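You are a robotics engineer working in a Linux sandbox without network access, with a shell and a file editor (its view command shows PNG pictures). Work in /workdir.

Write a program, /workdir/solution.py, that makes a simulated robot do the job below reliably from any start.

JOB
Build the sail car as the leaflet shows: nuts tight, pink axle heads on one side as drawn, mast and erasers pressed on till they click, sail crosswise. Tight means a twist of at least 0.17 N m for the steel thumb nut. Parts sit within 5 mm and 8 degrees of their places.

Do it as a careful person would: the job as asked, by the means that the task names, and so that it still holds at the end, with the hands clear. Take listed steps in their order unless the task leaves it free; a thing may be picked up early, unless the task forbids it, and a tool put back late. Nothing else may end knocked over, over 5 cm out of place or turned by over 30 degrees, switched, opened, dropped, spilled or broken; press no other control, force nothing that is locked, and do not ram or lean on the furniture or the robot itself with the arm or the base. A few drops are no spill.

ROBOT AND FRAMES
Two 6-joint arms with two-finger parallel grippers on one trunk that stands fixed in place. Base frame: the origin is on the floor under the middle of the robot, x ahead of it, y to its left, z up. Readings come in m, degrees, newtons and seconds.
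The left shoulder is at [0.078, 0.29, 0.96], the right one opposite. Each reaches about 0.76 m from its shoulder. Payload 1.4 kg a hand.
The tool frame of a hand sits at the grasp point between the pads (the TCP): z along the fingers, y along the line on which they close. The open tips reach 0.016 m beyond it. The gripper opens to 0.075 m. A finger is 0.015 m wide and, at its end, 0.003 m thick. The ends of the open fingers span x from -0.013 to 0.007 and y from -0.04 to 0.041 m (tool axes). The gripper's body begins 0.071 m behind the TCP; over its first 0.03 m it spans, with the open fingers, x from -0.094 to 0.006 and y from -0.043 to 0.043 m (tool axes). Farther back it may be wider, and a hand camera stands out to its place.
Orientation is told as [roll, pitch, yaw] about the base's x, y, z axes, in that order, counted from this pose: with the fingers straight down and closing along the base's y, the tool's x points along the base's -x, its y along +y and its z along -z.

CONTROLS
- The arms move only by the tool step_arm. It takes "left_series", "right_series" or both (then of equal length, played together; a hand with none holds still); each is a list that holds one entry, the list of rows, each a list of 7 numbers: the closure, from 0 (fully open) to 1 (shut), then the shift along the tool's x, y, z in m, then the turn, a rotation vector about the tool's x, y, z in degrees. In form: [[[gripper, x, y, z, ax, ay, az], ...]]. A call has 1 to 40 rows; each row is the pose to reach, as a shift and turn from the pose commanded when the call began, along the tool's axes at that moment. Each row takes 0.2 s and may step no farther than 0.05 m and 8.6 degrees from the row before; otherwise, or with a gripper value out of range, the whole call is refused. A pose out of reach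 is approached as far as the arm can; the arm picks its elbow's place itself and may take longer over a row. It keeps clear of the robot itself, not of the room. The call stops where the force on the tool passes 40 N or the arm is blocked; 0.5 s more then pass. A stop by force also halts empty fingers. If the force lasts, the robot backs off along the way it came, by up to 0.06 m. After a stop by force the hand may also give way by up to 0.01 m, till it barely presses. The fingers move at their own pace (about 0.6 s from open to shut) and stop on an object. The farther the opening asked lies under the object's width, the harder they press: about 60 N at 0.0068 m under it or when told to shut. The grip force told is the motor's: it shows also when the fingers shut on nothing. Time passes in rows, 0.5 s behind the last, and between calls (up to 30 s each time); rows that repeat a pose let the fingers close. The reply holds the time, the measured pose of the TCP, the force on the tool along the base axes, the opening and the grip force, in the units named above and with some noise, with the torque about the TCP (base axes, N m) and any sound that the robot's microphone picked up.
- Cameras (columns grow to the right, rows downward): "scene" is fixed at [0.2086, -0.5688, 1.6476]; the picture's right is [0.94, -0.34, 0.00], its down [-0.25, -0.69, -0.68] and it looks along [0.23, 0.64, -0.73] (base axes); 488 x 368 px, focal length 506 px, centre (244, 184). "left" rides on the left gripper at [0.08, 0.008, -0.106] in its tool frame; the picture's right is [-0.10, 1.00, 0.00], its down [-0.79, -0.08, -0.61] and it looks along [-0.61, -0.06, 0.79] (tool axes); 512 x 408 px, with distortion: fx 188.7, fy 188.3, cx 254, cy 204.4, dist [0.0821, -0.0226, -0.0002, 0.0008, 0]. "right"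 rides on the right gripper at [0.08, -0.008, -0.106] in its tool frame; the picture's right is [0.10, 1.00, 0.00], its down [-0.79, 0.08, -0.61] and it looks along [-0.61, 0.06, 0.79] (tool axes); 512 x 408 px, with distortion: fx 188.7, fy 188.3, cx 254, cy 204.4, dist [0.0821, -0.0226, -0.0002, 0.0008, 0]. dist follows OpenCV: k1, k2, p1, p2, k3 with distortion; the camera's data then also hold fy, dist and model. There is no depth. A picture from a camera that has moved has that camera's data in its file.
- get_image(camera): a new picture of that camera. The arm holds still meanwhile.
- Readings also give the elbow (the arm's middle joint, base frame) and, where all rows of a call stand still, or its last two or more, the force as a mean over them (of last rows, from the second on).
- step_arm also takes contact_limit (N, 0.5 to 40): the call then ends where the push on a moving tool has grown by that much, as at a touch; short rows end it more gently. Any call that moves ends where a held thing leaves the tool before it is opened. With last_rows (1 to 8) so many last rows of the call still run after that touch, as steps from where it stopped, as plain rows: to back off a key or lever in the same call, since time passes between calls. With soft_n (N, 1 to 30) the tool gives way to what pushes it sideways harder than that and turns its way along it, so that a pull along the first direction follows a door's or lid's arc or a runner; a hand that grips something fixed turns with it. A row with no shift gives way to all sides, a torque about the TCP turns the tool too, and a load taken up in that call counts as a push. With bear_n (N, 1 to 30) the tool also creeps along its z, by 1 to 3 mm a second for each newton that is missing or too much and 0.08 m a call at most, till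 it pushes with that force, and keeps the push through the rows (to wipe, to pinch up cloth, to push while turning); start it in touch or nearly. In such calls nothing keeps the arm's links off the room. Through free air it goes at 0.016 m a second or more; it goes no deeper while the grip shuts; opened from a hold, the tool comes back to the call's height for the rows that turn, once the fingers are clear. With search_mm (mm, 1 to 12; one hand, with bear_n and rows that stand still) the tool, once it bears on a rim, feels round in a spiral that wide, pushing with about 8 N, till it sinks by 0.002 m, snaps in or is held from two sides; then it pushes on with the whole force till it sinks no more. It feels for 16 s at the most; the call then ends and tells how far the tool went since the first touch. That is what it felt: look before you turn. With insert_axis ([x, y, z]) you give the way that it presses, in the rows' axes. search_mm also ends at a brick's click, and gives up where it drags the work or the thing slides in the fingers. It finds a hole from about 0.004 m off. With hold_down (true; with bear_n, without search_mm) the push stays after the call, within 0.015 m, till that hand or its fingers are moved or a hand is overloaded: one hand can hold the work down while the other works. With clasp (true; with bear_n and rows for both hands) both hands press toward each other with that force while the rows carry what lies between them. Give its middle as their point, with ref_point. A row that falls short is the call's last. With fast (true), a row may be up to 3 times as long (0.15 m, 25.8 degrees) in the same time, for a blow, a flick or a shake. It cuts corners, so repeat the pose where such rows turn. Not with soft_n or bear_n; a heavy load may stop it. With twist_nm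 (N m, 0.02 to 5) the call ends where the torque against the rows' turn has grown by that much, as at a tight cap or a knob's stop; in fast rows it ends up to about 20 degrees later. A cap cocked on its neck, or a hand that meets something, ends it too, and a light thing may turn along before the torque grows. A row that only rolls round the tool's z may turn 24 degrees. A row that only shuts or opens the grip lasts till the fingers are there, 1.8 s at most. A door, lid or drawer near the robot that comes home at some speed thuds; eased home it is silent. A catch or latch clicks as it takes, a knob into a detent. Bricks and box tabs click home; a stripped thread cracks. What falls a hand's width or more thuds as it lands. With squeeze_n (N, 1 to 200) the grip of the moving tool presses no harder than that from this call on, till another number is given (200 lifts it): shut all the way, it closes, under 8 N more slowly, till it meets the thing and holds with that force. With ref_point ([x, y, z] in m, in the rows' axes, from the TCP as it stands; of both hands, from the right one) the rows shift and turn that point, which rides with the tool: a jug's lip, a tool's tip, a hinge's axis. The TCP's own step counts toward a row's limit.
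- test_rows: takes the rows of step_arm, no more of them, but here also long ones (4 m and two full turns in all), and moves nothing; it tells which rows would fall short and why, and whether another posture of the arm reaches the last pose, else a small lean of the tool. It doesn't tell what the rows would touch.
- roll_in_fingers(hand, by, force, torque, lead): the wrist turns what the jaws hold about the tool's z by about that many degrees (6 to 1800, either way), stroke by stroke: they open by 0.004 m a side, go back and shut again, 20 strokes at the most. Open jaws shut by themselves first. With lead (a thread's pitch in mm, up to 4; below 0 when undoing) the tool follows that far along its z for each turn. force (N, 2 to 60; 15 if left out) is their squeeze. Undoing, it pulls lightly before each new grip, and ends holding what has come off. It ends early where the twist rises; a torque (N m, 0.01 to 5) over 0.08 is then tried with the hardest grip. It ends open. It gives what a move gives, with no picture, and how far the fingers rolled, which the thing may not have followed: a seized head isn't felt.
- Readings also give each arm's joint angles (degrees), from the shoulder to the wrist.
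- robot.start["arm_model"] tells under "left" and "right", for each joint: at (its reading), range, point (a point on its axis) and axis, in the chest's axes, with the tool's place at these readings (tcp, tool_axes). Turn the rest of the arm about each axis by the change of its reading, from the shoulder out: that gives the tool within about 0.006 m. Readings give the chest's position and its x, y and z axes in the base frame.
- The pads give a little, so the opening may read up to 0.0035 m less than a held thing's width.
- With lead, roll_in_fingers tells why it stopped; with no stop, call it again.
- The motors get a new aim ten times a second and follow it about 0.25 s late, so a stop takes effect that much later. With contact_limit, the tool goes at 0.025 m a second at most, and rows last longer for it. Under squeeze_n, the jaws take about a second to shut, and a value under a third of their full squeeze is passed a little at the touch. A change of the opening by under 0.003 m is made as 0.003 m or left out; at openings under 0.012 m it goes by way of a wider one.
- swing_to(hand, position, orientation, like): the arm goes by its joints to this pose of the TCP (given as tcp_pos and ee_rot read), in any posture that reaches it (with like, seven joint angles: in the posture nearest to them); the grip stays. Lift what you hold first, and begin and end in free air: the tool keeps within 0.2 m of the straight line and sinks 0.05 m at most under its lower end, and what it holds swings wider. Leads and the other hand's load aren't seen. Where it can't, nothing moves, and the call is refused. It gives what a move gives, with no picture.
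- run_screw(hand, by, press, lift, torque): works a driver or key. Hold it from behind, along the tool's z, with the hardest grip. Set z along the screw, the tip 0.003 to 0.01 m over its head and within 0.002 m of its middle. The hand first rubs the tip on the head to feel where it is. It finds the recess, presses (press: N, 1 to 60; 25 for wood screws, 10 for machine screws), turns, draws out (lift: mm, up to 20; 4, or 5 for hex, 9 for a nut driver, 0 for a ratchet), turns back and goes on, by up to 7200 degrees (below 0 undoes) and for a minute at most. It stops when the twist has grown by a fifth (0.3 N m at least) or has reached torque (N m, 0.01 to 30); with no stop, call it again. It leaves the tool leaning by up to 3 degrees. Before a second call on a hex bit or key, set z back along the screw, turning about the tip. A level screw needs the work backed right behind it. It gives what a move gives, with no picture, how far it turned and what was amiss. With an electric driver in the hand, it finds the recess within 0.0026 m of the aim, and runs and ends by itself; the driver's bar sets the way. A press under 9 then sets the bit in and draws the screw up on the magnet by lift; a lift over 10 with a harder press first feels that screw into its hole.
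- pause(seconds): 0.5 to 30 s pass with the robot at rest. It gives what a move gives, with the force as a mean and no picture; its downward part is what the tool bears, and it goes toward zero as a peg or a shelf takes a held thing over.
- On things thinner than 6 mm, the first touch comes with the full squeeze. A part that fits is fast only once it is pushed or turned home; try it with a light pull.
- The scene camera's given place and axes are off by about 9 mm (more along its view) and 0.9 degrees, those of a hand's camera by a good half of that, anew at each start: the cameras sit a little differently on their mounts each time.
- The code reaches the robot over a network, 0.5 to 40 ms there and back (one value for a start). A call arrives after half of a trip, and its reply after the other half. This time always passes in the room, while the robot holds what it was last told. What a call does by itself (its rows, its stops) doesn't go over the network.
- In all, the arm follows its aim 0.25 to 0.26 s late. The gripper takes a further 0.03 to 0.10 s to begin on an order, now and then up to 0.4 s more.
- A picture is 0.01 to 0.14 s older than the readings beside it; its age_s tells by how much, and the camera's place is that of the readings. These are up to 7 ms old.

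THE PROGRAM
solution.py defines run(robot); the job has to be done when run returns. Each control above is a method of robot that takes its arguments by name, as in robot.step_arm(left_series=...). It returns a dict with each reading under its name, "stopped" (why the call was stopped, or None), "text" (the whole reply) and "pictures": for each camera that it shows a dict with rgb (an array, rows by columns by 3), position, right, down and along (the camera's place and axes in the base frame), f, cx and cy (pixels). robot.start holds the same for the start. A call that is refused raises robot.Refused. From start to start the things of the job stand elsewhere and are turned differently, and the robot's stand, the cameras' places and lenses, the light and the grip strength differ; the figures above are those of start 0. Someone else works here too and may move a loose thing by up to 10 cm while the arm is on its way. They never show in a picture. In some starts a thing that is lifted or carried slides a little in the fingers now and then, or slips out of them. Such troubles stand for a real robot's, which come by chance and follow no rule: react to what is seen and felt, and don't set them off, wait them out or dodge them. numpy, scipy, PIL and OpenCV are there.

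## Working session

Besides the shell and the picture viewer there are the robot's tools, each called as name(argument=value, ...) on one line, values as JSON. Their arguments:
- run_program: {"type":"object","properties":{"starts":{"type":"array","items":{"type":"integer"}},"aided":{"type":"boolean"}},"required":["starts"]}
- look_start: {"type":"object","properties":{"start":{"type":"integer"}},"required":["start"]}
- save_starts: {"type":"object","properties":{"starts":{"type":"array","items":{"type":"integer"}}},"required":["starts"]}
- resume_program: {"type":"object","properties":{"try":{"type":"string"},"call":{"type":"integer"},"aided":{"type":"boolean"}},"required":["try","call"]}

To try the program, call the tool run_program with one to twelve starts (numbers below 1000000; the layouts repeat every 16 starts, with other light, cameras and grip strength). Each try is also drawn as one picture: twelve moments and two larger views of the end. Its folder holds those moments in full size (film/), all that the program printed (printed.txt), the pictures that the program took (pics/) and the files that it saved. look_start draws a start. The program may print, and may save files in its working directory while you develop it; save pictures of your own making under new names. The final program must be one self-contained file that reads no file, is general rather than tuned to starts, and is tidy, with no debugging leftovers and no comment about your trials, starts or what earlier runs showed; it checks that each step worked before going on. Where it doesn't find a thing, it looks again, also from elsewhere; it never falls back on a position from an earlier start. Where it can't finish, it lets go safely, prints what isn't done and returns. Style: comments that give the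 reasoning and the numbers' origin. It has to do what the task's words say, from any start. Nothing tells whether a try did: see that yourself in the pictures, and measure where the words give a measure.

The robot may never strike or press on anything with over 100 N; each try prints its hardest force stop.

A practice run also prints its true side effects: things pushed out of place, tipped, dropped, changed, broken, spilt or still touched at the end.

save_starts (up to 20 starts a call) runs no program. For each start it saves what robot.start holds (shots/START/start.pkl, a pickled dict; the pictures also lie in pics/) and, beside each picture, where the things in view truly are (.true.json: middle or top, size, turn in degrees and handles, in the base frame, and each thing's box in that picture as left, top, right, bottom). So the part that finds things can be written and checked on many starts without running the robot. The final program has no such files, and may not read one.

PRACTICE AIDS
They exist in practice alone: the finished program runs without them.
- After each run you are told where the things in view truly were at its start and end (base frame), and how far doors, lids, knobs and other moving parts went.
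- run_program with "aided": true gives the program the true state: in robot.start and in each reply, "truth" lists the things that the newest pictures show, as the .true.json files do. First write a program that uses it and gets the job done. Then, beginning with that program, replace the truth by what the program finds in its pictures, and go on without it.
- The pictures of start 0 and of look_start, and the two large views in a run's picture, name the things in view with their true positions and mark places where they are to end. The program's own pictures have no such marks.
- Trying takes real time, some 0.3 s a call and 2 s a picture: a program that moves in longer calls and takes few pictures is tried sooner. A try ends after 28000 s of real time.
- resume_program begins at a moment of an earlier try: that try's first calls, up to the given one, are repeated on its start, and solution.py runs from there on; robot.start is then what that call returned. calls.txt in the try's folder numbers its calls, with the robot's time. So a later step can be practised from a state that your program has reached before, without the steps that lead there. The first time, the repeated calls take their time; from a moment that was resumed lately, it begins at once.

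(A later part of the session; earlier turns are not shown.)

run_program(starts=[32,33,36,37,40,46,34,38,43,45,44,35], aided=true)

```text
start 32: the program ran to its end; ended at 469 s after 363 calls; force stops 0; side effects: none; picture: runs/020_start32/film.png
truly, at the start (base frame, m): yellow axle pencil middle [0.378, 0.335, 0.768], turned -13.0 degrees; blue car wheel middle [0.498, 0.285, 0.776], turned 0.0 degrees; blue car wheel middle [0.473, -0.095, 0.776], turned 0.0 degrees; yellow axle pencil middle [0.618, 0.335, 0.768], turned -13.0 degrees; blue car wheel middle [0.498, 0.365, 0.776], turned 0.0 degrees; blue car wheel middle [0.473, -0.175, 0.776], turned 0.0 degrees; green car deck middle [0.383, -0.16, 0.763], turned 0.0 degrees; striped card sail middle [0.618, -0.18, 0.788], turned -90.0 degrees; white hub eraser middle [0.548, -0.095, 0.759], turned 90.0 degrees; white hub eraser middle [0.548, -0.175, 0.759], turned 90.0 degrees; steel thumb nut middle [0.357, 0.118, 0.758], turned -87.0 degrees; steel thumb nut middle [0.339, 0.057, 0.752], turned 176.0 degrees; purple mast pencil middle [0.618, -0.075, 0.832], turned -90.0 degrees; orange mast eraser middle [0.483, 0.02, 0.759], turned 169.0 degrees; car chassis middle [0.515, 0.095, 0.784], turned -90.0 degrees; sail car kit board middle [0.498, 0.095, 0.759], turned -90.0 degrees
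truly, at the end (base frame, m): yellow axle pencil middle [0.441, 0.095, 0.777], turned -1.0 degrees; blue car wheel middle [0.556, 0.141, 0.776], turned 0.0 degrees; blue car wheel middle [0.556, 0.047, 0.776], turned -2.0 degrees; yellow axle pencil middle [0.556, 0.088, 0.777], turned 0.0 degrees; blue car wheel middle [0.442, 0.141, 0.777], turned 0.0 degrees; blue car wheel middle [0.44, 0.049, 0.776], turned 3.0 degrees; green car deck middle [0.499, 0.095, 0.787], turned 90.0 degrees; striped card sail middle [0.618, -0.18, 0.788], turned -90.0 degrees; white hub eraser middle [0.548, -0.095, 0.759], turned 90.0 degrees; white hub eraser middle [0.44, 0.018, 0.772], turned 173.0 degrees; steel thumb nut middle [0.357, 0.118, 0.758], turned -87.0 degrees; steel thumb nut middle [0.339, 0.057, 0.751], turned 178.0 degrees; purple mast pencil middle [0.618, -0.075, 0.832], turned -90.0 degrees; orange mast eraser middle [0.381, 0.008, 0.759], turned -150.0 degrees; car chassis middle [0.516, 0.095, 0.784], turned -90.0 degrees; sail car kit board middle [0.498, 0.095, 0.759], turned -90.0 degrees
At the rear hub eraser: the axle is no longer where it was.
At the rear hub eraser: the hub eraser is no longer where it was.
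At the rear hub eraser: stopped in row 14 (left hand): the arm was blocked; the commanded pose is now the measured one.
Not done: the rear hub eraser, the front hub eraser.

start 33: the program ran to its end; ended at 749 s after 502 calls; force stops 0; side effects: none; picture: runs/020_start33/film.png
truly, at the start (base frame, m): yellow axle pencil middle [0.378, 0.285, 0.768], turned -13.0 degrees; blue car wheel middle [0.498, 0.235, 0.776], turned 0.0 degrees; blue car wheel middle [0.473, -0.145, 0.776], turned 0.0 degrees; yellow axle pencil middle [0.618, 0.285, 0.768], turned -13.0 degrees; blue car wheel middle [0.498, 0.315, 0.776], turned 0.0 degrees; blue car wheel middle [0.473, -0.225, 0.776], turned 0.0 degrees; green car deck middle [0.383, -0.21, 0.763], turned 0.0 degrees; striped card sail middle [0.618, -0.23, 0.788], turned -90.0 degrees; white hub eraser middle [0.548, -0.145, 0.759], turned 90.0 degrees; white hub eraser middle [0.548, -0.225, 0.759], turned 90.0 degrees; steel thumb nut middle [0.373, 0.15, 0.758], turned 90.0 degrees; steel thumb nut middle [0.375, 0.105, 0.758], turned -63.0 degrees; purple mast pencil middle [0.618, -0.125, 0.832], turned -90.0 degrees; orange mast eraser middle [0.538, 0.119, 0.759], turned -24.0 degrees; car chassis middle [0.515, 0.045, 0.784], turned -90.0 degrees; sail car kit board middle [0.498, 0.045, 0.759], turned -90.0 degrees
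truly, at the end (base frame, m): yellow axle pencil middle [0.441, 0.043, 0.777], turned 0.0 degrees; blue car wheel middle [0.556, 0.092, 0.776], turned 0.0 degrees; blue car wheel middle [0.557, -0.002, 0.776], turned 0.0 degrees; yellow axle pencil middle [0.557, 0.039, 0.777], turned -16.0 degrees; blue car wheel middle [0.441, 0.091, 0.776], turned 0.0 degrees; blue car wheel middle [0.441, -0.002, 0.776], turned 0.0 degrees; green car deck middle [0.499, 0.044, 0.787], turned -90.0 degrees; striped card sail middle [0.618, -0.23, 0.788], turned -90.0 degrees; white hub eraser middle [0.548, -0.145, 0.759], turned 90.0 degrees; white hub eraser middle [0.44, -0.032, 0.775], turned 10.0 degrees; steel thumb nut middle [0.373, 0.15, 0.758], turned 90.0 degrees; steel thumb nut middle [0.375, 0.105, 0.758], turned -62.0 degrees; purple mast pencil middle [0.618, -0.125, 0.832], turned -90.0 degrees; orange mast eraser middle [0.499, 0.143, 0.759], turned 30.0 degrees; car chassis middle [0.516, 0.045, 0.784], turned -90.0 degrees; sail car kit board middle [0.498, 0.045, 0.759], turned -90.0 degrees
At the rear hub eraser: the hub eraser is not between the pads.
At the rear hub eraser: the axle has not stayed in its place.
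At the rear axle: the axle is nowhere to be seen.
At the rear axle: the axle is nowhere to be seen.
At the rear axle: the axle is nowhere to be seen.
Not done: the rear axle, the rear hub eraser, the front hub eraser.

start 36: the program ran to its end; ended at 375 s after 291 calls; force stops 0; side effects: none; picture: runs/020_start36/film.png
truly, at the start (base frame, m): yellow axle pencil middle [0.378, 0.235, 0.768], turned -12.0 degrees; blue car wheel middle [0.498, 0.185, 0.776], turned 0.0 degrees; blue car wheel middle [0.473, -0.195, 0.776], turned 0.0 degrees; yellow axle pencil middle [0.618, 0.235, 0.768], turned -12.0 degrees; blue car wheel middle [0.498, 0.265, 0.776], turned 0.0 degrees; blue car wheel middle [0.473, -0.275, 0.776], turned 0.0 degrees; green car deck middle [0.383, -0.26, 0.763], turned 0.0 degrees; striped card sail middle [0.618, -0.28, 0.788], turned -90.0 degrees; white hub eraser middle [0.548, -0.195, 0.759], turned 90.0 degrees; white hub eraser middle [0.548, -0.275, 0.759], turned 90.0 degrees; steel thumb nut middle [0.378, 0.034, 0.758], turned 76.0 degrees; steel thumb nut middle [0.373, -0.12, 0.758], turned 90.0 degrees; purple mast pencil middle [0.618, -0.175, 0.832], turned -90.0 degrees; orange mast eraser middle [0.419, -0.084, 0.759], turned 159.0 degrees
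truly, at the end (base frame, m): yellow axle pencil middle [0.44, -0.01, 0.777], turned 0.0 degrees; blue car wheel middle [0.557, 0.041, 0.776], turned 0.0 degrees; blue car wheel middle [0.556, -0.053, 0.776], turned 0.0 degrees; yellow axle pencil middle [0.557, -0.013, 0.777], turned 180.0 degrees; blue car wheel middle [0.44, 0.041, 0.776], turned 1.0 degrees; blue car wheel middle [0.441, -0.053, 0.776], turned -1.0 degrees; green car deck middle [0.498, -0.005, 0.787], turned -90.0 degrees; striped card sail middle [0.618, -0.28, 0.788], turned -90.0 degrees; white hub eraser middle [0.548, -0.195, 0.759], turned 90.0 degrees; white hub eraser middle [0.548, -0.275, 0.759], turned 90.0 degrees; steel thumb nut middle [0.378, 0.034, 0.758], turned 76.0 degrees; steel thumb nut middle [0.373, -0.12, 0.758], turned 90.0 degrees; purple mast pencil middle [0.618, -0.175, 0.832], turned -90.0 degrees; orange mast eraser middle [0.378, -0.077, 0.759], turned 150.0 degrees; car chassis middle [0.516, -0.005, 0.784], turned -90.0 degrees; sail car kit board middle [0.498, -0.005, 0.759], turned -90.0 degrees
At the rear hub eraser: the hub eraser is not between the pads.
At the rear hub eraser: the hub eraser is no longer where it was.
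At the rear hub eraser: the hub eraser is no longer where it was.
At the rear hub eraser: stopped in row 1 (right hand): the held thing left the tool; the commanded pose is now the measured one.
Not done: the rear hub eraser, the front hub eraser.

start 37: the program ran to its end; ended at 29 s after 22 calls; force stops 0; side effects: none; picture: runs/020_start37/film.png
truly, at the start (base frame, m): yellow axle pencil middle [0.328, 0.285, 0.768], turned -13.0 degrees; blue car wheel middle [0.448, 0.235, 0.776], turned 0.0 degrees; blue car wheel middle [0.423, -0.145, 0.776], turned 0.0 degrees; yellow axle pencil middle [0.568, 0.285, 0.768], turned -13.0 degrees; blue car wheel middle [0.448, 0.315, 0.776], turned 0.0 degrees; blue car wheel middle [0.423, -0.225, 0.776], turned 0.0 degrees; green car deck middle [0.333, -0.21, 0.763], turned 0.0 degrees; striped card sail middle [0.568, -0.23, 0.788], turned -90.0 degrees; white hub eraser middle [0.498, -0.145, 0.759], turned 90.0 degrees; white hub eraser middle [0.498, -0.225, 0.759], turned 90.0 degrees; steel thumb nut middle [0.289, 0.142, 0.751], turned -139.0 degrees; steel thumb nut middle [0.303, -0.071, 0.758], turned -99.0 degrees; purple mast pencil middle [0.568, -0.125, 0.832], turned -90.0 degrees; orange mast eraser middle [0.361, -0.028, 0.759], turned 3.0 degrees; car chassis middle [0.465, 0.045, 0.784], turned -90.0 degrees; sail car kit board middle [0.448, 0.045, 0.759], turned -90.0 degrees
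truly, at the end (base frame, m): yellow axle pencil middle [0.328, 0.285, 0.768], turned -13.0 degrees; blue car wheel middle [0.448, 0.235, 0.776], turned 0.0 degrees; blue car wheel middle [0.423, -0.145, 0.776], turned 0.0 degrees; yellow axle pencil middle [0.568, 0.285, 0.768], turned -13.0 degrees; blue car wheel middle [0.423, -0.225, 0.776], turned 0.0 degrees; green car deck middle [0.333, -0.21, 0.763], turned 0.0 degrees; striped card sail middle [0.568, -0.23, 0.788], turned -90.0 degrees; white hub eraser middle [0.498, -0.145, 0.759], turned 90.0 degrees; white hub eraser middle [0.498, -0.225, 0.759], turned 90.0 degrees; steel thumb nut middle [0.289, 0.142, 0.751], turned -139.0 degrees; steel thumb nut middle [0.303, -0.071, 0.758], turned -99.0 degrees; purple mast pencil middle [0.568, -0.125, 0.832], turned -90.0 degrees; orange mast eraser middle [0.361, -0.028, 0.759], turned 3.0 degrees; car chassis middle [0.465, 0.045, 0.784], turned -90.0 degrees; sail car kit board middle [0.448, 0.045, 0.759], turned -90.0 degrees
At finding the kit: no place from which the right hand sees it.
At finding the kit: no place from which the right hand sees it.
At finding the kit: no place from which the right hand sees it.
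At finding the kit: no place from which the right hand sees it.
Not done: finding the kit, the deck, making room, the left front wheel, the left rear wheel, the right front wheel, the right rear wheel, the rear axle, the front axle, the rear hub eraser, the front hub eraser.

start 40: the program ran to its end; ended at 373 s after 316 calls; force stops 0; side effects: car wheel10 is still touched; car hub1 is still touched; picture: runs/020_start40/film.png
truly, at the start (base frame, m): yellow axle pencil middle [0.328, 0.235, 0.768], turned -12.0 degrees; blue car wheel middle [0.448, 0.185, 0.776], turned 0.0 degrees; blue car wheel middle [0.423, -0.195, 0.776], turned 0.0 degrees; yellow axle pencil middle [0.568, 0.235, 0.768], turned -12.0 degrees; blue car wheel middle [0.448, 0.265, 0.776], turned 0.0 degrees; blue car wheel middle [0.423, -0.275, 0.776], turned 0.0 degrees; green car deck middle [0.333, -0.26, 0.763], turned 0.0 degrees; striped card sail middle [0.568, -0.28, 0.788], turned -90.0 degrees; white hub eraser middle [0.498, -0.195, 0.759], turned 90.0 degrees; white hub eraser middle [0.498, -0.275, 0.759], turned 90.0 degrees; steel thumb nut middle [0.303, 0.077, 0.758], turned 131.0 degrees; steel thumb nut middle [0.323, -0.12, 0.758], turned 90.0 degrees; purple mast pencil middle [0.568, -0.175, 0.832], turned -90.0 degrees; orange mast eraser middle [0.546, 0.073, 0.759], turned 158.0 degrees; car chassis middle [0.465, -0.005, 0.784], turned -90.0 degrees; sail car kit board middle [0.448, -0.005, 0.759], turned -90.0 degrees
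truly, at the end (base frame, m): yellow axle pencil middle [0.389, 0.004, 0.78], turned 34.0 degrees; blue car wheel middle [0.506, 0.042, 0.78], turned 7.0 degrees; blue car wheel middle [0.507, -0.053, 0.777], turned 13.0 degrees; yellow axle pencil middle [0.506, -0.009, 0.779], turned 7.0 degrees; blue car wheel middle [0.389, 0.041, 0.782], turned 127.0 degrees; blue car wheel middle [0.389, -0.052, 0.777], turned 179.0 degrees; green car deck middle [0.447, -0.006, 0.789], turned -90.0 degrees; striped card sail middle [0.568, -0.28, 0.788], turned -90.0 degrees; white hub eraser middle [0.498, -0.195, 0.759], turned 90.0 degrees; white hub eraser middle [0.389, -0.081, 0.779], turned -2.0 degrees; steel thumb nut middle [0.303, 0.077, 0.758], turned 131.0 degrees; steel thumb nut middle [0.323, -0.12, 0.758], turned 90.0 degrees; purple mast pencil middle [0.568, -0.175, 0.832], turned -90.0 degrees; orange mast eraser middle [0.516, 0.263, 0.759], turned 90.0 degrees; car chassis middle [0.465, -0.006, 0.786], turned -90.0 degrees; sail car kit board middle [0.448, -0.005, 0.759], turned -90.0 degrees
At making room: the mast eraser is no longer where it was.
At the rear hub eraser: the hub eraser is not between the pads.
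At the rear hub eraser: the hub eraser is not between the pads.
At the rear hub eraser: the hub eraser is not between the pads.
At the rear hub eraser: a pose was out of reach.
While clearing away: a pose was out of reach.
While clearing away: a pose was out of reach.
While clearing away: a pose was out of reach.
Not done: the rear hub eraser, the front hub eraser.

start 46: the program ran to its end; ended at 726 s after 504 calls; force stops 0; side effects: none; picture: runs/020_start46/film.png
truly, at the start (base frame, m): yellow axle pencil middle [0.328, 0.385, 0.768], turned -13.0 degrees; blue car wheel middle [0.448, 0.335, 0.776], turned 0.0 degrees; blue car wheel middle [0.423, -0.045, 0.776], turned 0.0 degrees; yellow axle pencil middle [0.568, 0.385, 0.768], turned -13.0 degrees; blue car wheel middle [0.448, 0.415, 0.776], turned 0.0 degrees; blue car wheel middle [0.423, -0.125, 0.776], turned 0.0 degrees; green car deck middle [0.333, -0.11, 0.763], turned 0.0 degrees; striped card sail middle [0.568, -0.13, 0.788], turned -90.0 degrees; white hub eraser middle [0.498, -0.045, 0.759], turned 90.0 degrees; white hub eraser middle [0.498, -0.125, 0.759], turned 90.0 degrees; steel thumb nut middle [0.289, 0.176, 0.751], turned -90.0 degrees; steel thumb nut middle [0.325, 0.085, 0.758], turned 7.0 degrees; purple mast pencil middle [0.568, -0.025, 0.832], turned -90.0 degrees; orange mast eraser middle [0.333, 0.141, 0.759], turned 121.0 degrees; car chassis middle [0.465, 0.145, 0.784], turned -90.0 degrees; sail car kit board middle [0.448, 0.145, 0.759], turned -90.0 degrees
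truly, at the end (base frame, m): yellow axle pencil middle [0.39, 0.138, 0.777], turned 179.0 degrees; blue car wheel middle [0.505, 0.191, 0.776], turned -1.0 degrees; blue car wheel middle [0.506, 0.097, 0.776], turned 0.0 degrees; yellow axle pencil middle [0.506, 0.137, 0.777], turned 0.0 degrees; blue car wheel middle [0.391, 0.191, 0.776], turned 14.0 degrees; blue car wheel middle [0.389, 0.098, 0.776], turned 179.0 degrees; green car deck middle [0.447, 0.144, 0.787], turned 90.0 degrees; striped card sail middle [0.568, -0.13, 0.788], turned -90.0 degrees; white hub eraser middle [0.498, -0.045, 0.759], turned 90.0 degrees; white hub eraser middle [0.389, 0.066, 0.777], turned -1.0 degrees; steel thumb nut middle [0.288, 0.176, 0.751], turned -90.0 degrees; steel thumb nut middle [0.325, 0.085, 0.758], turned 7.0 degrees; purple mast pencil middle [0.568, -0.025, 0.832], turned -90.0 degrees; orange mast eraser middle [0.333, 0.141, 0.759], turned 120.0 degrees; car chassis middle [0.465, 0.145, 0.784], turned -90.0 degrees; sail car kit board middle [0.448, 0.145, 0.759], turned -90.0 degrees
At the front axle: the axle has not stayed in its place.
At the front hub eraser: the hub eraser is not between the pads.
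At the front hub eraser: the hub eraser is nowhere to be seen.
At the front hub eraser: the hub eraser is nowhere to be seen.
At the front hub eraser: the hub eraser is nowhere to be seen.
Not done: the front hub eraser.

start 34: the program ran to its end; ended at 442 s after 256 calls; force stops 0; side effects: none; picture: runs/020_start34/film.png
truly, at the start (base frame, m): yellow axle pencil middle [0.378, 0.335, 0.768], turned -13.0 degrees; blue car wheel middle [0.498, 0.285, 0.776], turned 0.0 degrees; blue car wheel middle [0.473, -0.095, 0.776], turned 0.0 degrees; yellow axle pencil middle [0.618, 0.335, 0.768], turned -13.0 degrees; blue car wheel middle [0.498, 0.365, 0.776], turned 0.0 degrees; blue car wheel middle [0.473, -0.175, 0.776], turned 0.0 degrees; green car deck middle [0.383, -0.16, 0.763], turned 0.0 degrees; striped card sail middle [0.618, -0.18, 0.788], turned -90.0 degrees; white hub eraser middle [0.548, -0.095, 0.759], turned 90.0 degrees; white hub eraser middle [0.548, -0.175, 0.759], turned 90.0 degrees; steel thumb nut middle [0.36, 0.063, 0.758], turned 178.0 degrees; steel thumb nut middle [0.338, 0.017, 0.75], turned -29.0 degrees; purple mast pencil middle [0.618, -0.075, 0.832], turned -90.0 degrees; orange mast eraser middle [0.551, 0.016, 0.759], turned 65.0 degrees; car chassis middle [0.515, 0.095, 0.784], turned -90.0 degrees; sail car kit board middle [0.498, 0.095, 0.759], turned -90.0 degrees
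truly, at the end (base frame, m): yellow axle pencil middle [0.378, 0.335, 0.768], turned -13.0 degrees; blue car wheel middle [0.498, 0.285, 0.776], turned 0.0 degrees; blue car wheel middle [0.473, -0.095, 0.776], turned 0.0 degrees; yellow axle pencil middle [0.618, 0.335, 0.768], turned -13.0 degrees; blue car wheel middle [0.498, 0.365, 0.776], turned 0.0 degrees; blue car wheel middle [0.473, -0.175, 0.776], turned 0.0 degrees; green car deck middle [0.498, 0.096, 0.787], turned 89.0 degrees; striped card sail middle [0.601, 0.095, 0.866], turned -91.0 degrees; white hub eraser middle [0.548, -0.095, 0.759], turned 90.0 degrees; white hub eraser middle [0.548, -0.175, 0.759], turned 90.0 degrees; steel thumb nut middle [0.47, 0.096, 0.798], turned 87.0 degrees; steel thumb nut middle [0.526, 0.095, 0.798], turned 36.0 degrees; purple mast pencil middle [0.601, 0.095, 0.849], turned -70.0 degrees; orange mast eraser middle [0.551, 0.016, 0.759], turned 65.0 degrees; car chassis middle [0.515, 0.095, 0.784], turned -91.0 degrees; sail car kit board middle [0.498, 0.095, 0.759], turned -90.0 degrees
At the sail: the sail has not stayed in its place.
At the mast eraser: no way to take the mast eraser to its place.
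At the mast eraser: no way to take the mast eraser to its place.
At the mast eraser: no way to take the mast eraser to its place.
At the mast eraser: no way to take the mast eraser to its place.
Not done: the mast eraser.

start 38: the program ran to its end; ended at 545 s after 322 calls; force stops 0; side effects: none; picture: runs/020_start38/film.png
truly, at the start (base frame, m): yellow axle pencil middle [0.328, 0.335, 0.768], turned -13.0 degrees; blue car wheel middle [0.448, 0.285, 0.776], turned 0.0 degrees; blue car wheel middle [0.423, -0.095, 0.776], turned 0.0 degrees; yellow axle pencil middle [0.568, 0.335, 0.768], turned -13.0 degrees; blue car wheel middle [0.448, 0.365, 0.776], turned 0.0 degrees; blue car wheel middle [0.423, -0.175, 0.776], turned 0.0 degrees; green car deck middle [0.333, -0.16, 0.763], turned 0.0 degrees; striped card sail middle [0.568, -0.18, 0.788], turned -90.0 degrees; white hub eraser middle [0.498, -0.095, 0.759], turned 90.0 degrees; white hub eraser middle [0.498, -0.175, 0.759], turned 90.0 degrees; steel thumb nut middle [0.317, 0.128, 0.758], turned 128.0 degrees; steel thumb nut middle [0.289, 0.064, 0.749], turned 180.0 degrees; purple mast pencil middle [0.568, -0.075, 0.832], turned -90.0 degrees; orange mast eraser middle [0.523, 0.214, 0.759], turned 20.0 degrees; car chassis middle [0.465, 0.095, 0.784], turned -90.0 degrees; sail car kit board middle [0.448, 0.095, 0.759], turned -90.0 degrees
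truly, at the end (base frame, m): yellow axle pencil middle [0.328, 0.335, 0.768], turned -13.0 degrees; blue car wheel middle [0.448, 0.285, 0.776], turned 0.0 degrees; blue car wheel middle [0.423, -0.095, 0.776], turned 0.0 degrees; yellow axle pencil middle [0.568, 0.335, 0.768], turned -13.0 degrees; blue car wheel middle [0.448, 0.365, 0.776], turned 0.0 degrees; blue car wheel middle [0.423, -0.175, 0.776], turned 0.0 degrees; green car deck middle [0.448, 0.096, 0.787], turned 89.0 degrees; striped card sail middle [0.55, 0.094, 0.866], turned -92.0 degrees; white hub eraser middle [0.498, -0.095, 0.759], turned 90.0 degrees; white hub eraser middle [0.498, -0.175, 0.759], turned 90.0 degrees; steel thumb nut middle [0.42, 0.095, 0.798], turned 101.0 degrees; steel thumb nut middle [0.476, 0.095, 0.798], turned 10.0 degrees; purple mast pencil middle [0.551, 0.094, 0.849], turned -70.0 degrees; orange mast eraser middle [0.551, 0.094, 0.923], turned 129.0 degrees; car chassis middle [0.465, 0.095, 0.784], turned -91.0 degrees; sail car kit board middle [0.448, 0.095, 0.759], turned -90.0 degrees
At the sail: the sail has not stayed in its place.
The sail car is built.

start 43: the program ran to its end; ended at 420 s after 236 calls; force stops 0; side effects: none; picture: runs/020_start43/film.png
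truly, at the start (base frame, m): yellow axle pencil middle [0.378, 0.235, 0.768], turned -12.0 degrees; blue car wheel middle [0.498, 0.185, 0.776], turned 0.0 degrees; blue car wheel middle [0.473, -0.195, 0.776], turned 0.0 degrees; yellow axle pencil middle [0.618, 0.235, 0.768], turned -12.0 degrees; blue car wheel middle [0.498, 0.265, 0.776], turned 0.0 degrees; blue car wheel middle [0.473, -0.275, 0.776], turned 0.0 degrees; green car deck middle [0.383, -0.26, 0.763], turned 0.0 degrees; striped card sail middle [0.618, -0.28, 0.788], turned -90.0 degrees; white hub eraser middle [0.548, -0.195, 0.759], turned 90.0 degrees; white hub eraser middle [0.548, -0.275, 0.759], turned 90.0 degrees; steel thumb nut middle [0.362, 0.02, 0.758], turned -104.0 degrees; steel thumb nut middle [0.373, -0.12, 0.758], turned 90.0 degrees; purple mast pencil middle [0.618, -0.175, 0.832], turned -90.0 degrees; orange mast eraser middle [0.521, -0.07, 0.759], turned -7.0 degrees; car chassis middle [0.516, -0.005, 0.784], turned -90.0 degrees; sail car kit board middle [0.498, -0.005, 0.759], turned -90.0 degrees
truly, at the end (base frame, m): yellow axle pencil middle [0.378, 0.235, 0.768], turned -13.0 degrees; blue car wheel middle [0.498, 0.185, 0.776], turned 0.0 degrees; blue car wheel middle [0.473, -0.195, 0.776], turned 0.0 degrees; yellow axle pencil middle [0.618, 0.235, 0.768], turned -13.0 degrees; blue car wheel middle [0.498, 0.265, 0.776], turned 0.0 degrees; blue car wheel middle [0.473, -0.275, 0.776], turned 0.0 degrees; green car deck middle [0.498, -0.005, 0.787], turned -91.0 degrees; striped card sail middle [0.618, -0.28, 0.788], turned -90.0 degrees; white hub eraser middle [0.548, -0.195, 0.759], turned 90.0 degrees; white hub eraser middle [0.548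, -0.275, 0.759], turned 90.0 degrees; steel thumb nut middle [0.47, -0.004, 0.798], turned -146.0 degrees; steel thumb nut middle [0.526, -0.005, 0.798], turned 130.0 degrees; purple mast pencil middle [0.601, -0.007, 0.849], turned -72.0 degrees; orange mast eraser middle [0.521, -0.07, 0.759], turned -7.0 degrees; car chassis middle [0.516, -0.005, 0.784], turned -91.0 degrees; sail car kit board middle [0.498, -0.005, 0.759], turned -90.0 degrees
At the front nut: stopped in row 9 (left hand): the held thing left the tool; the commanded pose is now the measured one.
At the sail: no way to take the sail to its place.
At the sail: no way to take the sail to its place.
At the sail: no way to take the sail to its place.
At the sail: no way to take the sail to its place.
Not done: the sail, the sail crosswise, the mast eraser.

start 45: the program ran to its end; ended at 580 s after 316 calls; force stops 0; side effects: none; picture: runs/020_start45/film.png
truly, at the start (base frame, m): yellow axle pencil middle [0.328, 0.335, 0.768], turned -13.0 degrees; blue car wheel middle [0.448, 0.285, 0.776], turned 0.0 degrees; blue car wheel middle [0.423, -0.095, 0.776], turned 0.0 degrees; yellow axle pencil middle [0.568, 0.335, 0.768], turned -13.0 degrees; blue car wheel middle [0.448, 0.365, 0.776], turned 0.0 degrees; blue car wheel middle [0.423, -0.175, 0.776], turned 0.0 degrees; green car deck middle [0.333, -0.16, 0.763], turned 0.0 degrees; striped card sail middle [0.568, -0.18, 0.788], turned -90.0 degrees; white hub eraser middle [0.498, -0.095, 0.759], turned 90.0 degrees; white hub eraser middle [0.498, -0.175, 0.759], turned 90.0 degrees; steel thumb nut middle [0.301, 0.022, 0.758], turned -169.0 degrees; steel thumb nut middle [0.267, 0.119, 0.747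], turned -119.0 degrees; purple mast pencil middle [0.568, -0.075, 0.832], turned -90.0 degrees; orange mast eraser middle [0.611, 0.068, 0.754], turned 14.0 degrees; car chassis middle [0.465, 0.095, 0.784], turned -90.0 degrees; sail car kit board middle [0.448, 0.095, 0.759], turned -90.0 degrees
truly, at the end (base frame, m): yellow axle pencil middle [0.328, 0.335, 0.768], turned -13.0 degrees; blue car wheel middle [0.448, 0.285, 0.776], turned 0.0 degrees; blue car wheel middle [0.423, -0.095, 0.776], turned 0.0 degrees; yellow axle pencil middle [0.568, 0.335, 0.768], turned -13.0 degrees; blue car wheel middle [0.448, 0.365, 0.776], turned 0.0 degrees; blue car wheel middle [0.423, -0.175, 0.776], turned 0.0 degrees; green car deck middle [0.449, 0.096, 0.787], turned 89.0 degrees; striped card sail middle [0.551, 0.093, 0.866], turned -92.0 degrees; white hub eraser middle [0.498, -0.095, 0.759], turned 90.0 degrees; white hub eraser middle [0.498, -0.175, 0.759], turned 90.0 degrees; steel thumb nut middle [0.42, 0.095, 0.798], turned 147.0 degrees; steel thumb nut middle [0.476, 0.095, 0.798], turned 179.0 degrees; purple mast pencil middle [0.551, 0.094, 0.849], turned -71.0 degrees; orange mast eraser middle [0.614, 0.068, 0.753], turned 19.0 degrees; car chassis middle [0.466, 0.095, 0.784], turned -91.0 degrees; sail car kit board middle [0.448, 0.095, 0.759], turned -90.0 degrees
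At the rear nut: the nut is no longer where it was.
At the front nut: a pose was out of reach.
At the front nut: stopped in row 10 (left hand): the held thing left the tool; the commanded pose is now the measured one.
At the front nut: stopped in row 10 (left hand): the held thing left the tool; the commanded pose is now the measured one.
At the mast eraser: no way to take the mast eraser to its place.
At the mast eraser: no way to take the mast eraser to its place.
At the mast eraser: no way to take the mast eraser to its place.
At the mast eraser: no way to take the mast eraser to its place.
Not done: the mast eraser.

start 44: the program ran to its end; ended at 521 s after 288 calls; force stops 0; side effects: none; picture: runs/020_start44/film.png
truly, at the start (base frame, m): yellow axle pencil middle [0.378, 0.335, 0.768], turned -12.0 degrees; blue car wheel middle [0.498, 0.285, 0.776], turned 0.0 degrees; blue car wheel middle [0.473, -0.095, 0.776], turned 0.0 degrees; yellow axle pencil middle [0.618, 0.335, 0.768], turned -12.0 degrees; blue car wheel middle [0.498, 0.365, 0.776], turned 0.0 degrees; blue car wheel middle [0.473, -0.175, 0.776], turned 0.0 degrees; green car deck middle [0.383, -0.16, 0.763], turned 0.0 degrees; striped card sail middle [0.618, -0.18, 0.788], turned -90.0 degrees; white hub eraser middle [0.548, -0.095, 0.759], turned 90.0 degrees; white hub eraser middle [0.548, -0.175, 0.759], turned 90.0 degrees; steel thumb nut middle [0.377, 0.123, 0.758], turned -107.0 degrees; steel thumb nut middle [0.357, 0.022, 0.758], turned -77.0 degrees; purple mast pencil middle [0.618, -0.075, 0.832], turned -90.0 degrees; orange mast eraser middle [0.582, -0.053, 0.759], turned 90.0 degrees; car chassis middle [0.515, 0.095, 0.784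], turned -90.0 degrees; sail car kit board middle [0.498, 0.095, 0.759], turned -90.0 degrees
truly, at the end (base frame, m): yellow axle pencil middle [0.378, 0.335, 0.768], turned -13.0 degrees; blue car wheel middle [0.498, 0.285, 0.776], turned 0.0 degrees; blue car wheel middle [0.473, -0.095, 0.776], turned 0.0 degrees; yellow axle pencil middle [0.618, 0.335, 0.768], turned -13.0 degrees; blue car wheel middle [0.498, 0.365, 0.776], turned 0.0 degrees; blue car wheel middle [0.473, -0.175, 0.776], turned 0.0 degrees; green car deck middle [0.499, 0.096, 0.787], turned 90.0 degrees; striped card sail middle [0.6, 0.094, 0.866], turned -91.0 degrees; white hub eraser middle [0.548, -0.095, 0.759], turned 90.0 degrees; white hub eraser middle [0.548, -0.175, 0.759], turned 90.0 degrees; steel thumb nut middle [0.47, 0.096, 0.798], turned -145.0 degrees; steel thumb nut middle [0.526, 0.095, 0.798], turned -78.0 degrees; purple mast pencil middle [0.601, 0.094, 0.849], turned -80.0 degrees; orange mast eraser middle [0.601, 0.094, 0.923], turned 159.0 degrees; car chassis middle [0.516, 0.095, 0.784], turned -91.0 degrees; sail car kit board middle [0.498, 0.095, 0.759], turned -90.0 degrees
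At the rear nut: stopped in row 9 (left hand): the held thing left the tool; the commanded pose is now the measured one.
At the rear nut: stopped in row 9 (left hand): the held thing left the tool; the commanded pose is now the measured one.
The sail car is built.

start 35: the program ran to its end; ended at 8 s after 702 calls; force stops 0; side effects: none; picture: runs/020_start35/film.png
truly, at the start (base frame, m): yellow axle pencil middle [0.378, 0.335, 0.768], turned -12.0 degrees; blue car wheel middle [0.498, 0.285, 0.776], turned 0.0 degrees; blue car wheel middle [0.473, -0.095, 0.776], turned 0.0 degrees; yellow axle pencil middle [0.618, 0.335, 0.768], turned -12.0 degrees; blue car wheel middle [0.498, 0.365, 0.776], turned 0.0 degrees; blue car wheel middle [0.473, -0.175, 0.776], turned 0.0 degrees; green car deck middle [0.383, -0.16, 0.763], turned 0.0 degrees; striped card sail middle [0.618, -0.18, 0.788], turned -90.0 degrees; white hub eraser middle [0.548, -0.095, 0.759], turned 90.0 degrees; white hub eraser middle [0.548, -0.175, 0.759], turned 90.0 degrees; steel thumb nut middle [0.369, 0.095, 0.758], turned -169.0 degrees; steel thumb nut middle [0.377, 0.154, 0.758], turned 43.0 degrees; purple mast pencil middle [0.618, -0.075, 0.832], turned -90.0 degrees; orange mast eraser middle [0.548, -0.017, 0.759], turned -29.0 degrees; car chassis middle [0.515, 0.095, 0.784], turned -90.0 degrees; sail car kit board middle [0.498, 0.095, 0.759], turned -90.0 degrees
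truly, at the end (base frame, m): yellow axle pencil middle [0.378, 0.335, 0.768], turned -12.0 degrees; blue car wheel middle [0.498, 0.285, 0.776], turned 0.0 degrees; blue car wheel middle [0.473, -0.095, 0.776], turned 0.0 degrees; yellow axle pencil middle [0.618, 0.335, 0.768], turned -12.0 degrees; blue car wheel middle [0.498, 0.365, 0.776], turned 0.0 degrees; blue car wheel middle [0.473, -0.175, 0.776], turned 0.0 degrees; green car deck middle [0.383, -0.16, 0.763], turned 0.0 degrees; striped card sail middle [0.618, -0.18, 0.788], turned -90.0 degrees; white hub eraser middle [0.548, -0.095, 0.759], turned 90.0 degrees; white hub eraser middle [0.548, -0.175, 0.759], turned 90.0 degrees; steel thumb nut middle [0.369, 0.095, 0.758], turned -169.0 degrees; steel thumb nut middle [0.377, 0.154, 0.758], turned 43.0 degrees; purple mast pencil middle [0.618, -0.075, 0.832], turned -90.0 degrees; orange mast eraser middle [0.548, -0.017, 0.759], turned -29.0 degrees; car chassis middle [0.515, 0.095, 0.784], turned -90.0 degrees; sail car kit board middle [0.498, 0.095, 0.759], turned -90.0 degrees
```

```bash
cd /workdir; ls; wc -l src/*; ls runs | tail -20
```

```text
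__pycache__
dev
mk.sh
pics
runs
shots
solution.py
src
start0
tmp
   100 src/a_head.py
   490 src/b_vision.py
    61 src/c_kin.py
   264 src/d_kit.py
   211 src/e_arm.py
   174 src/f_move.py
   259 src/g_see.py
   348 src/h_handle.py
   534 src/i_build.py
  2441 total
017_start24
018_start16
018_start24
018_start29
019_start16
019_start20
019_start24
019_start29
020_start32
020_start33
020_start34
020_start35
020_start36
020_start37
020_start38
020_start40
020_start43
020_start44
020_start45
020_start46
```

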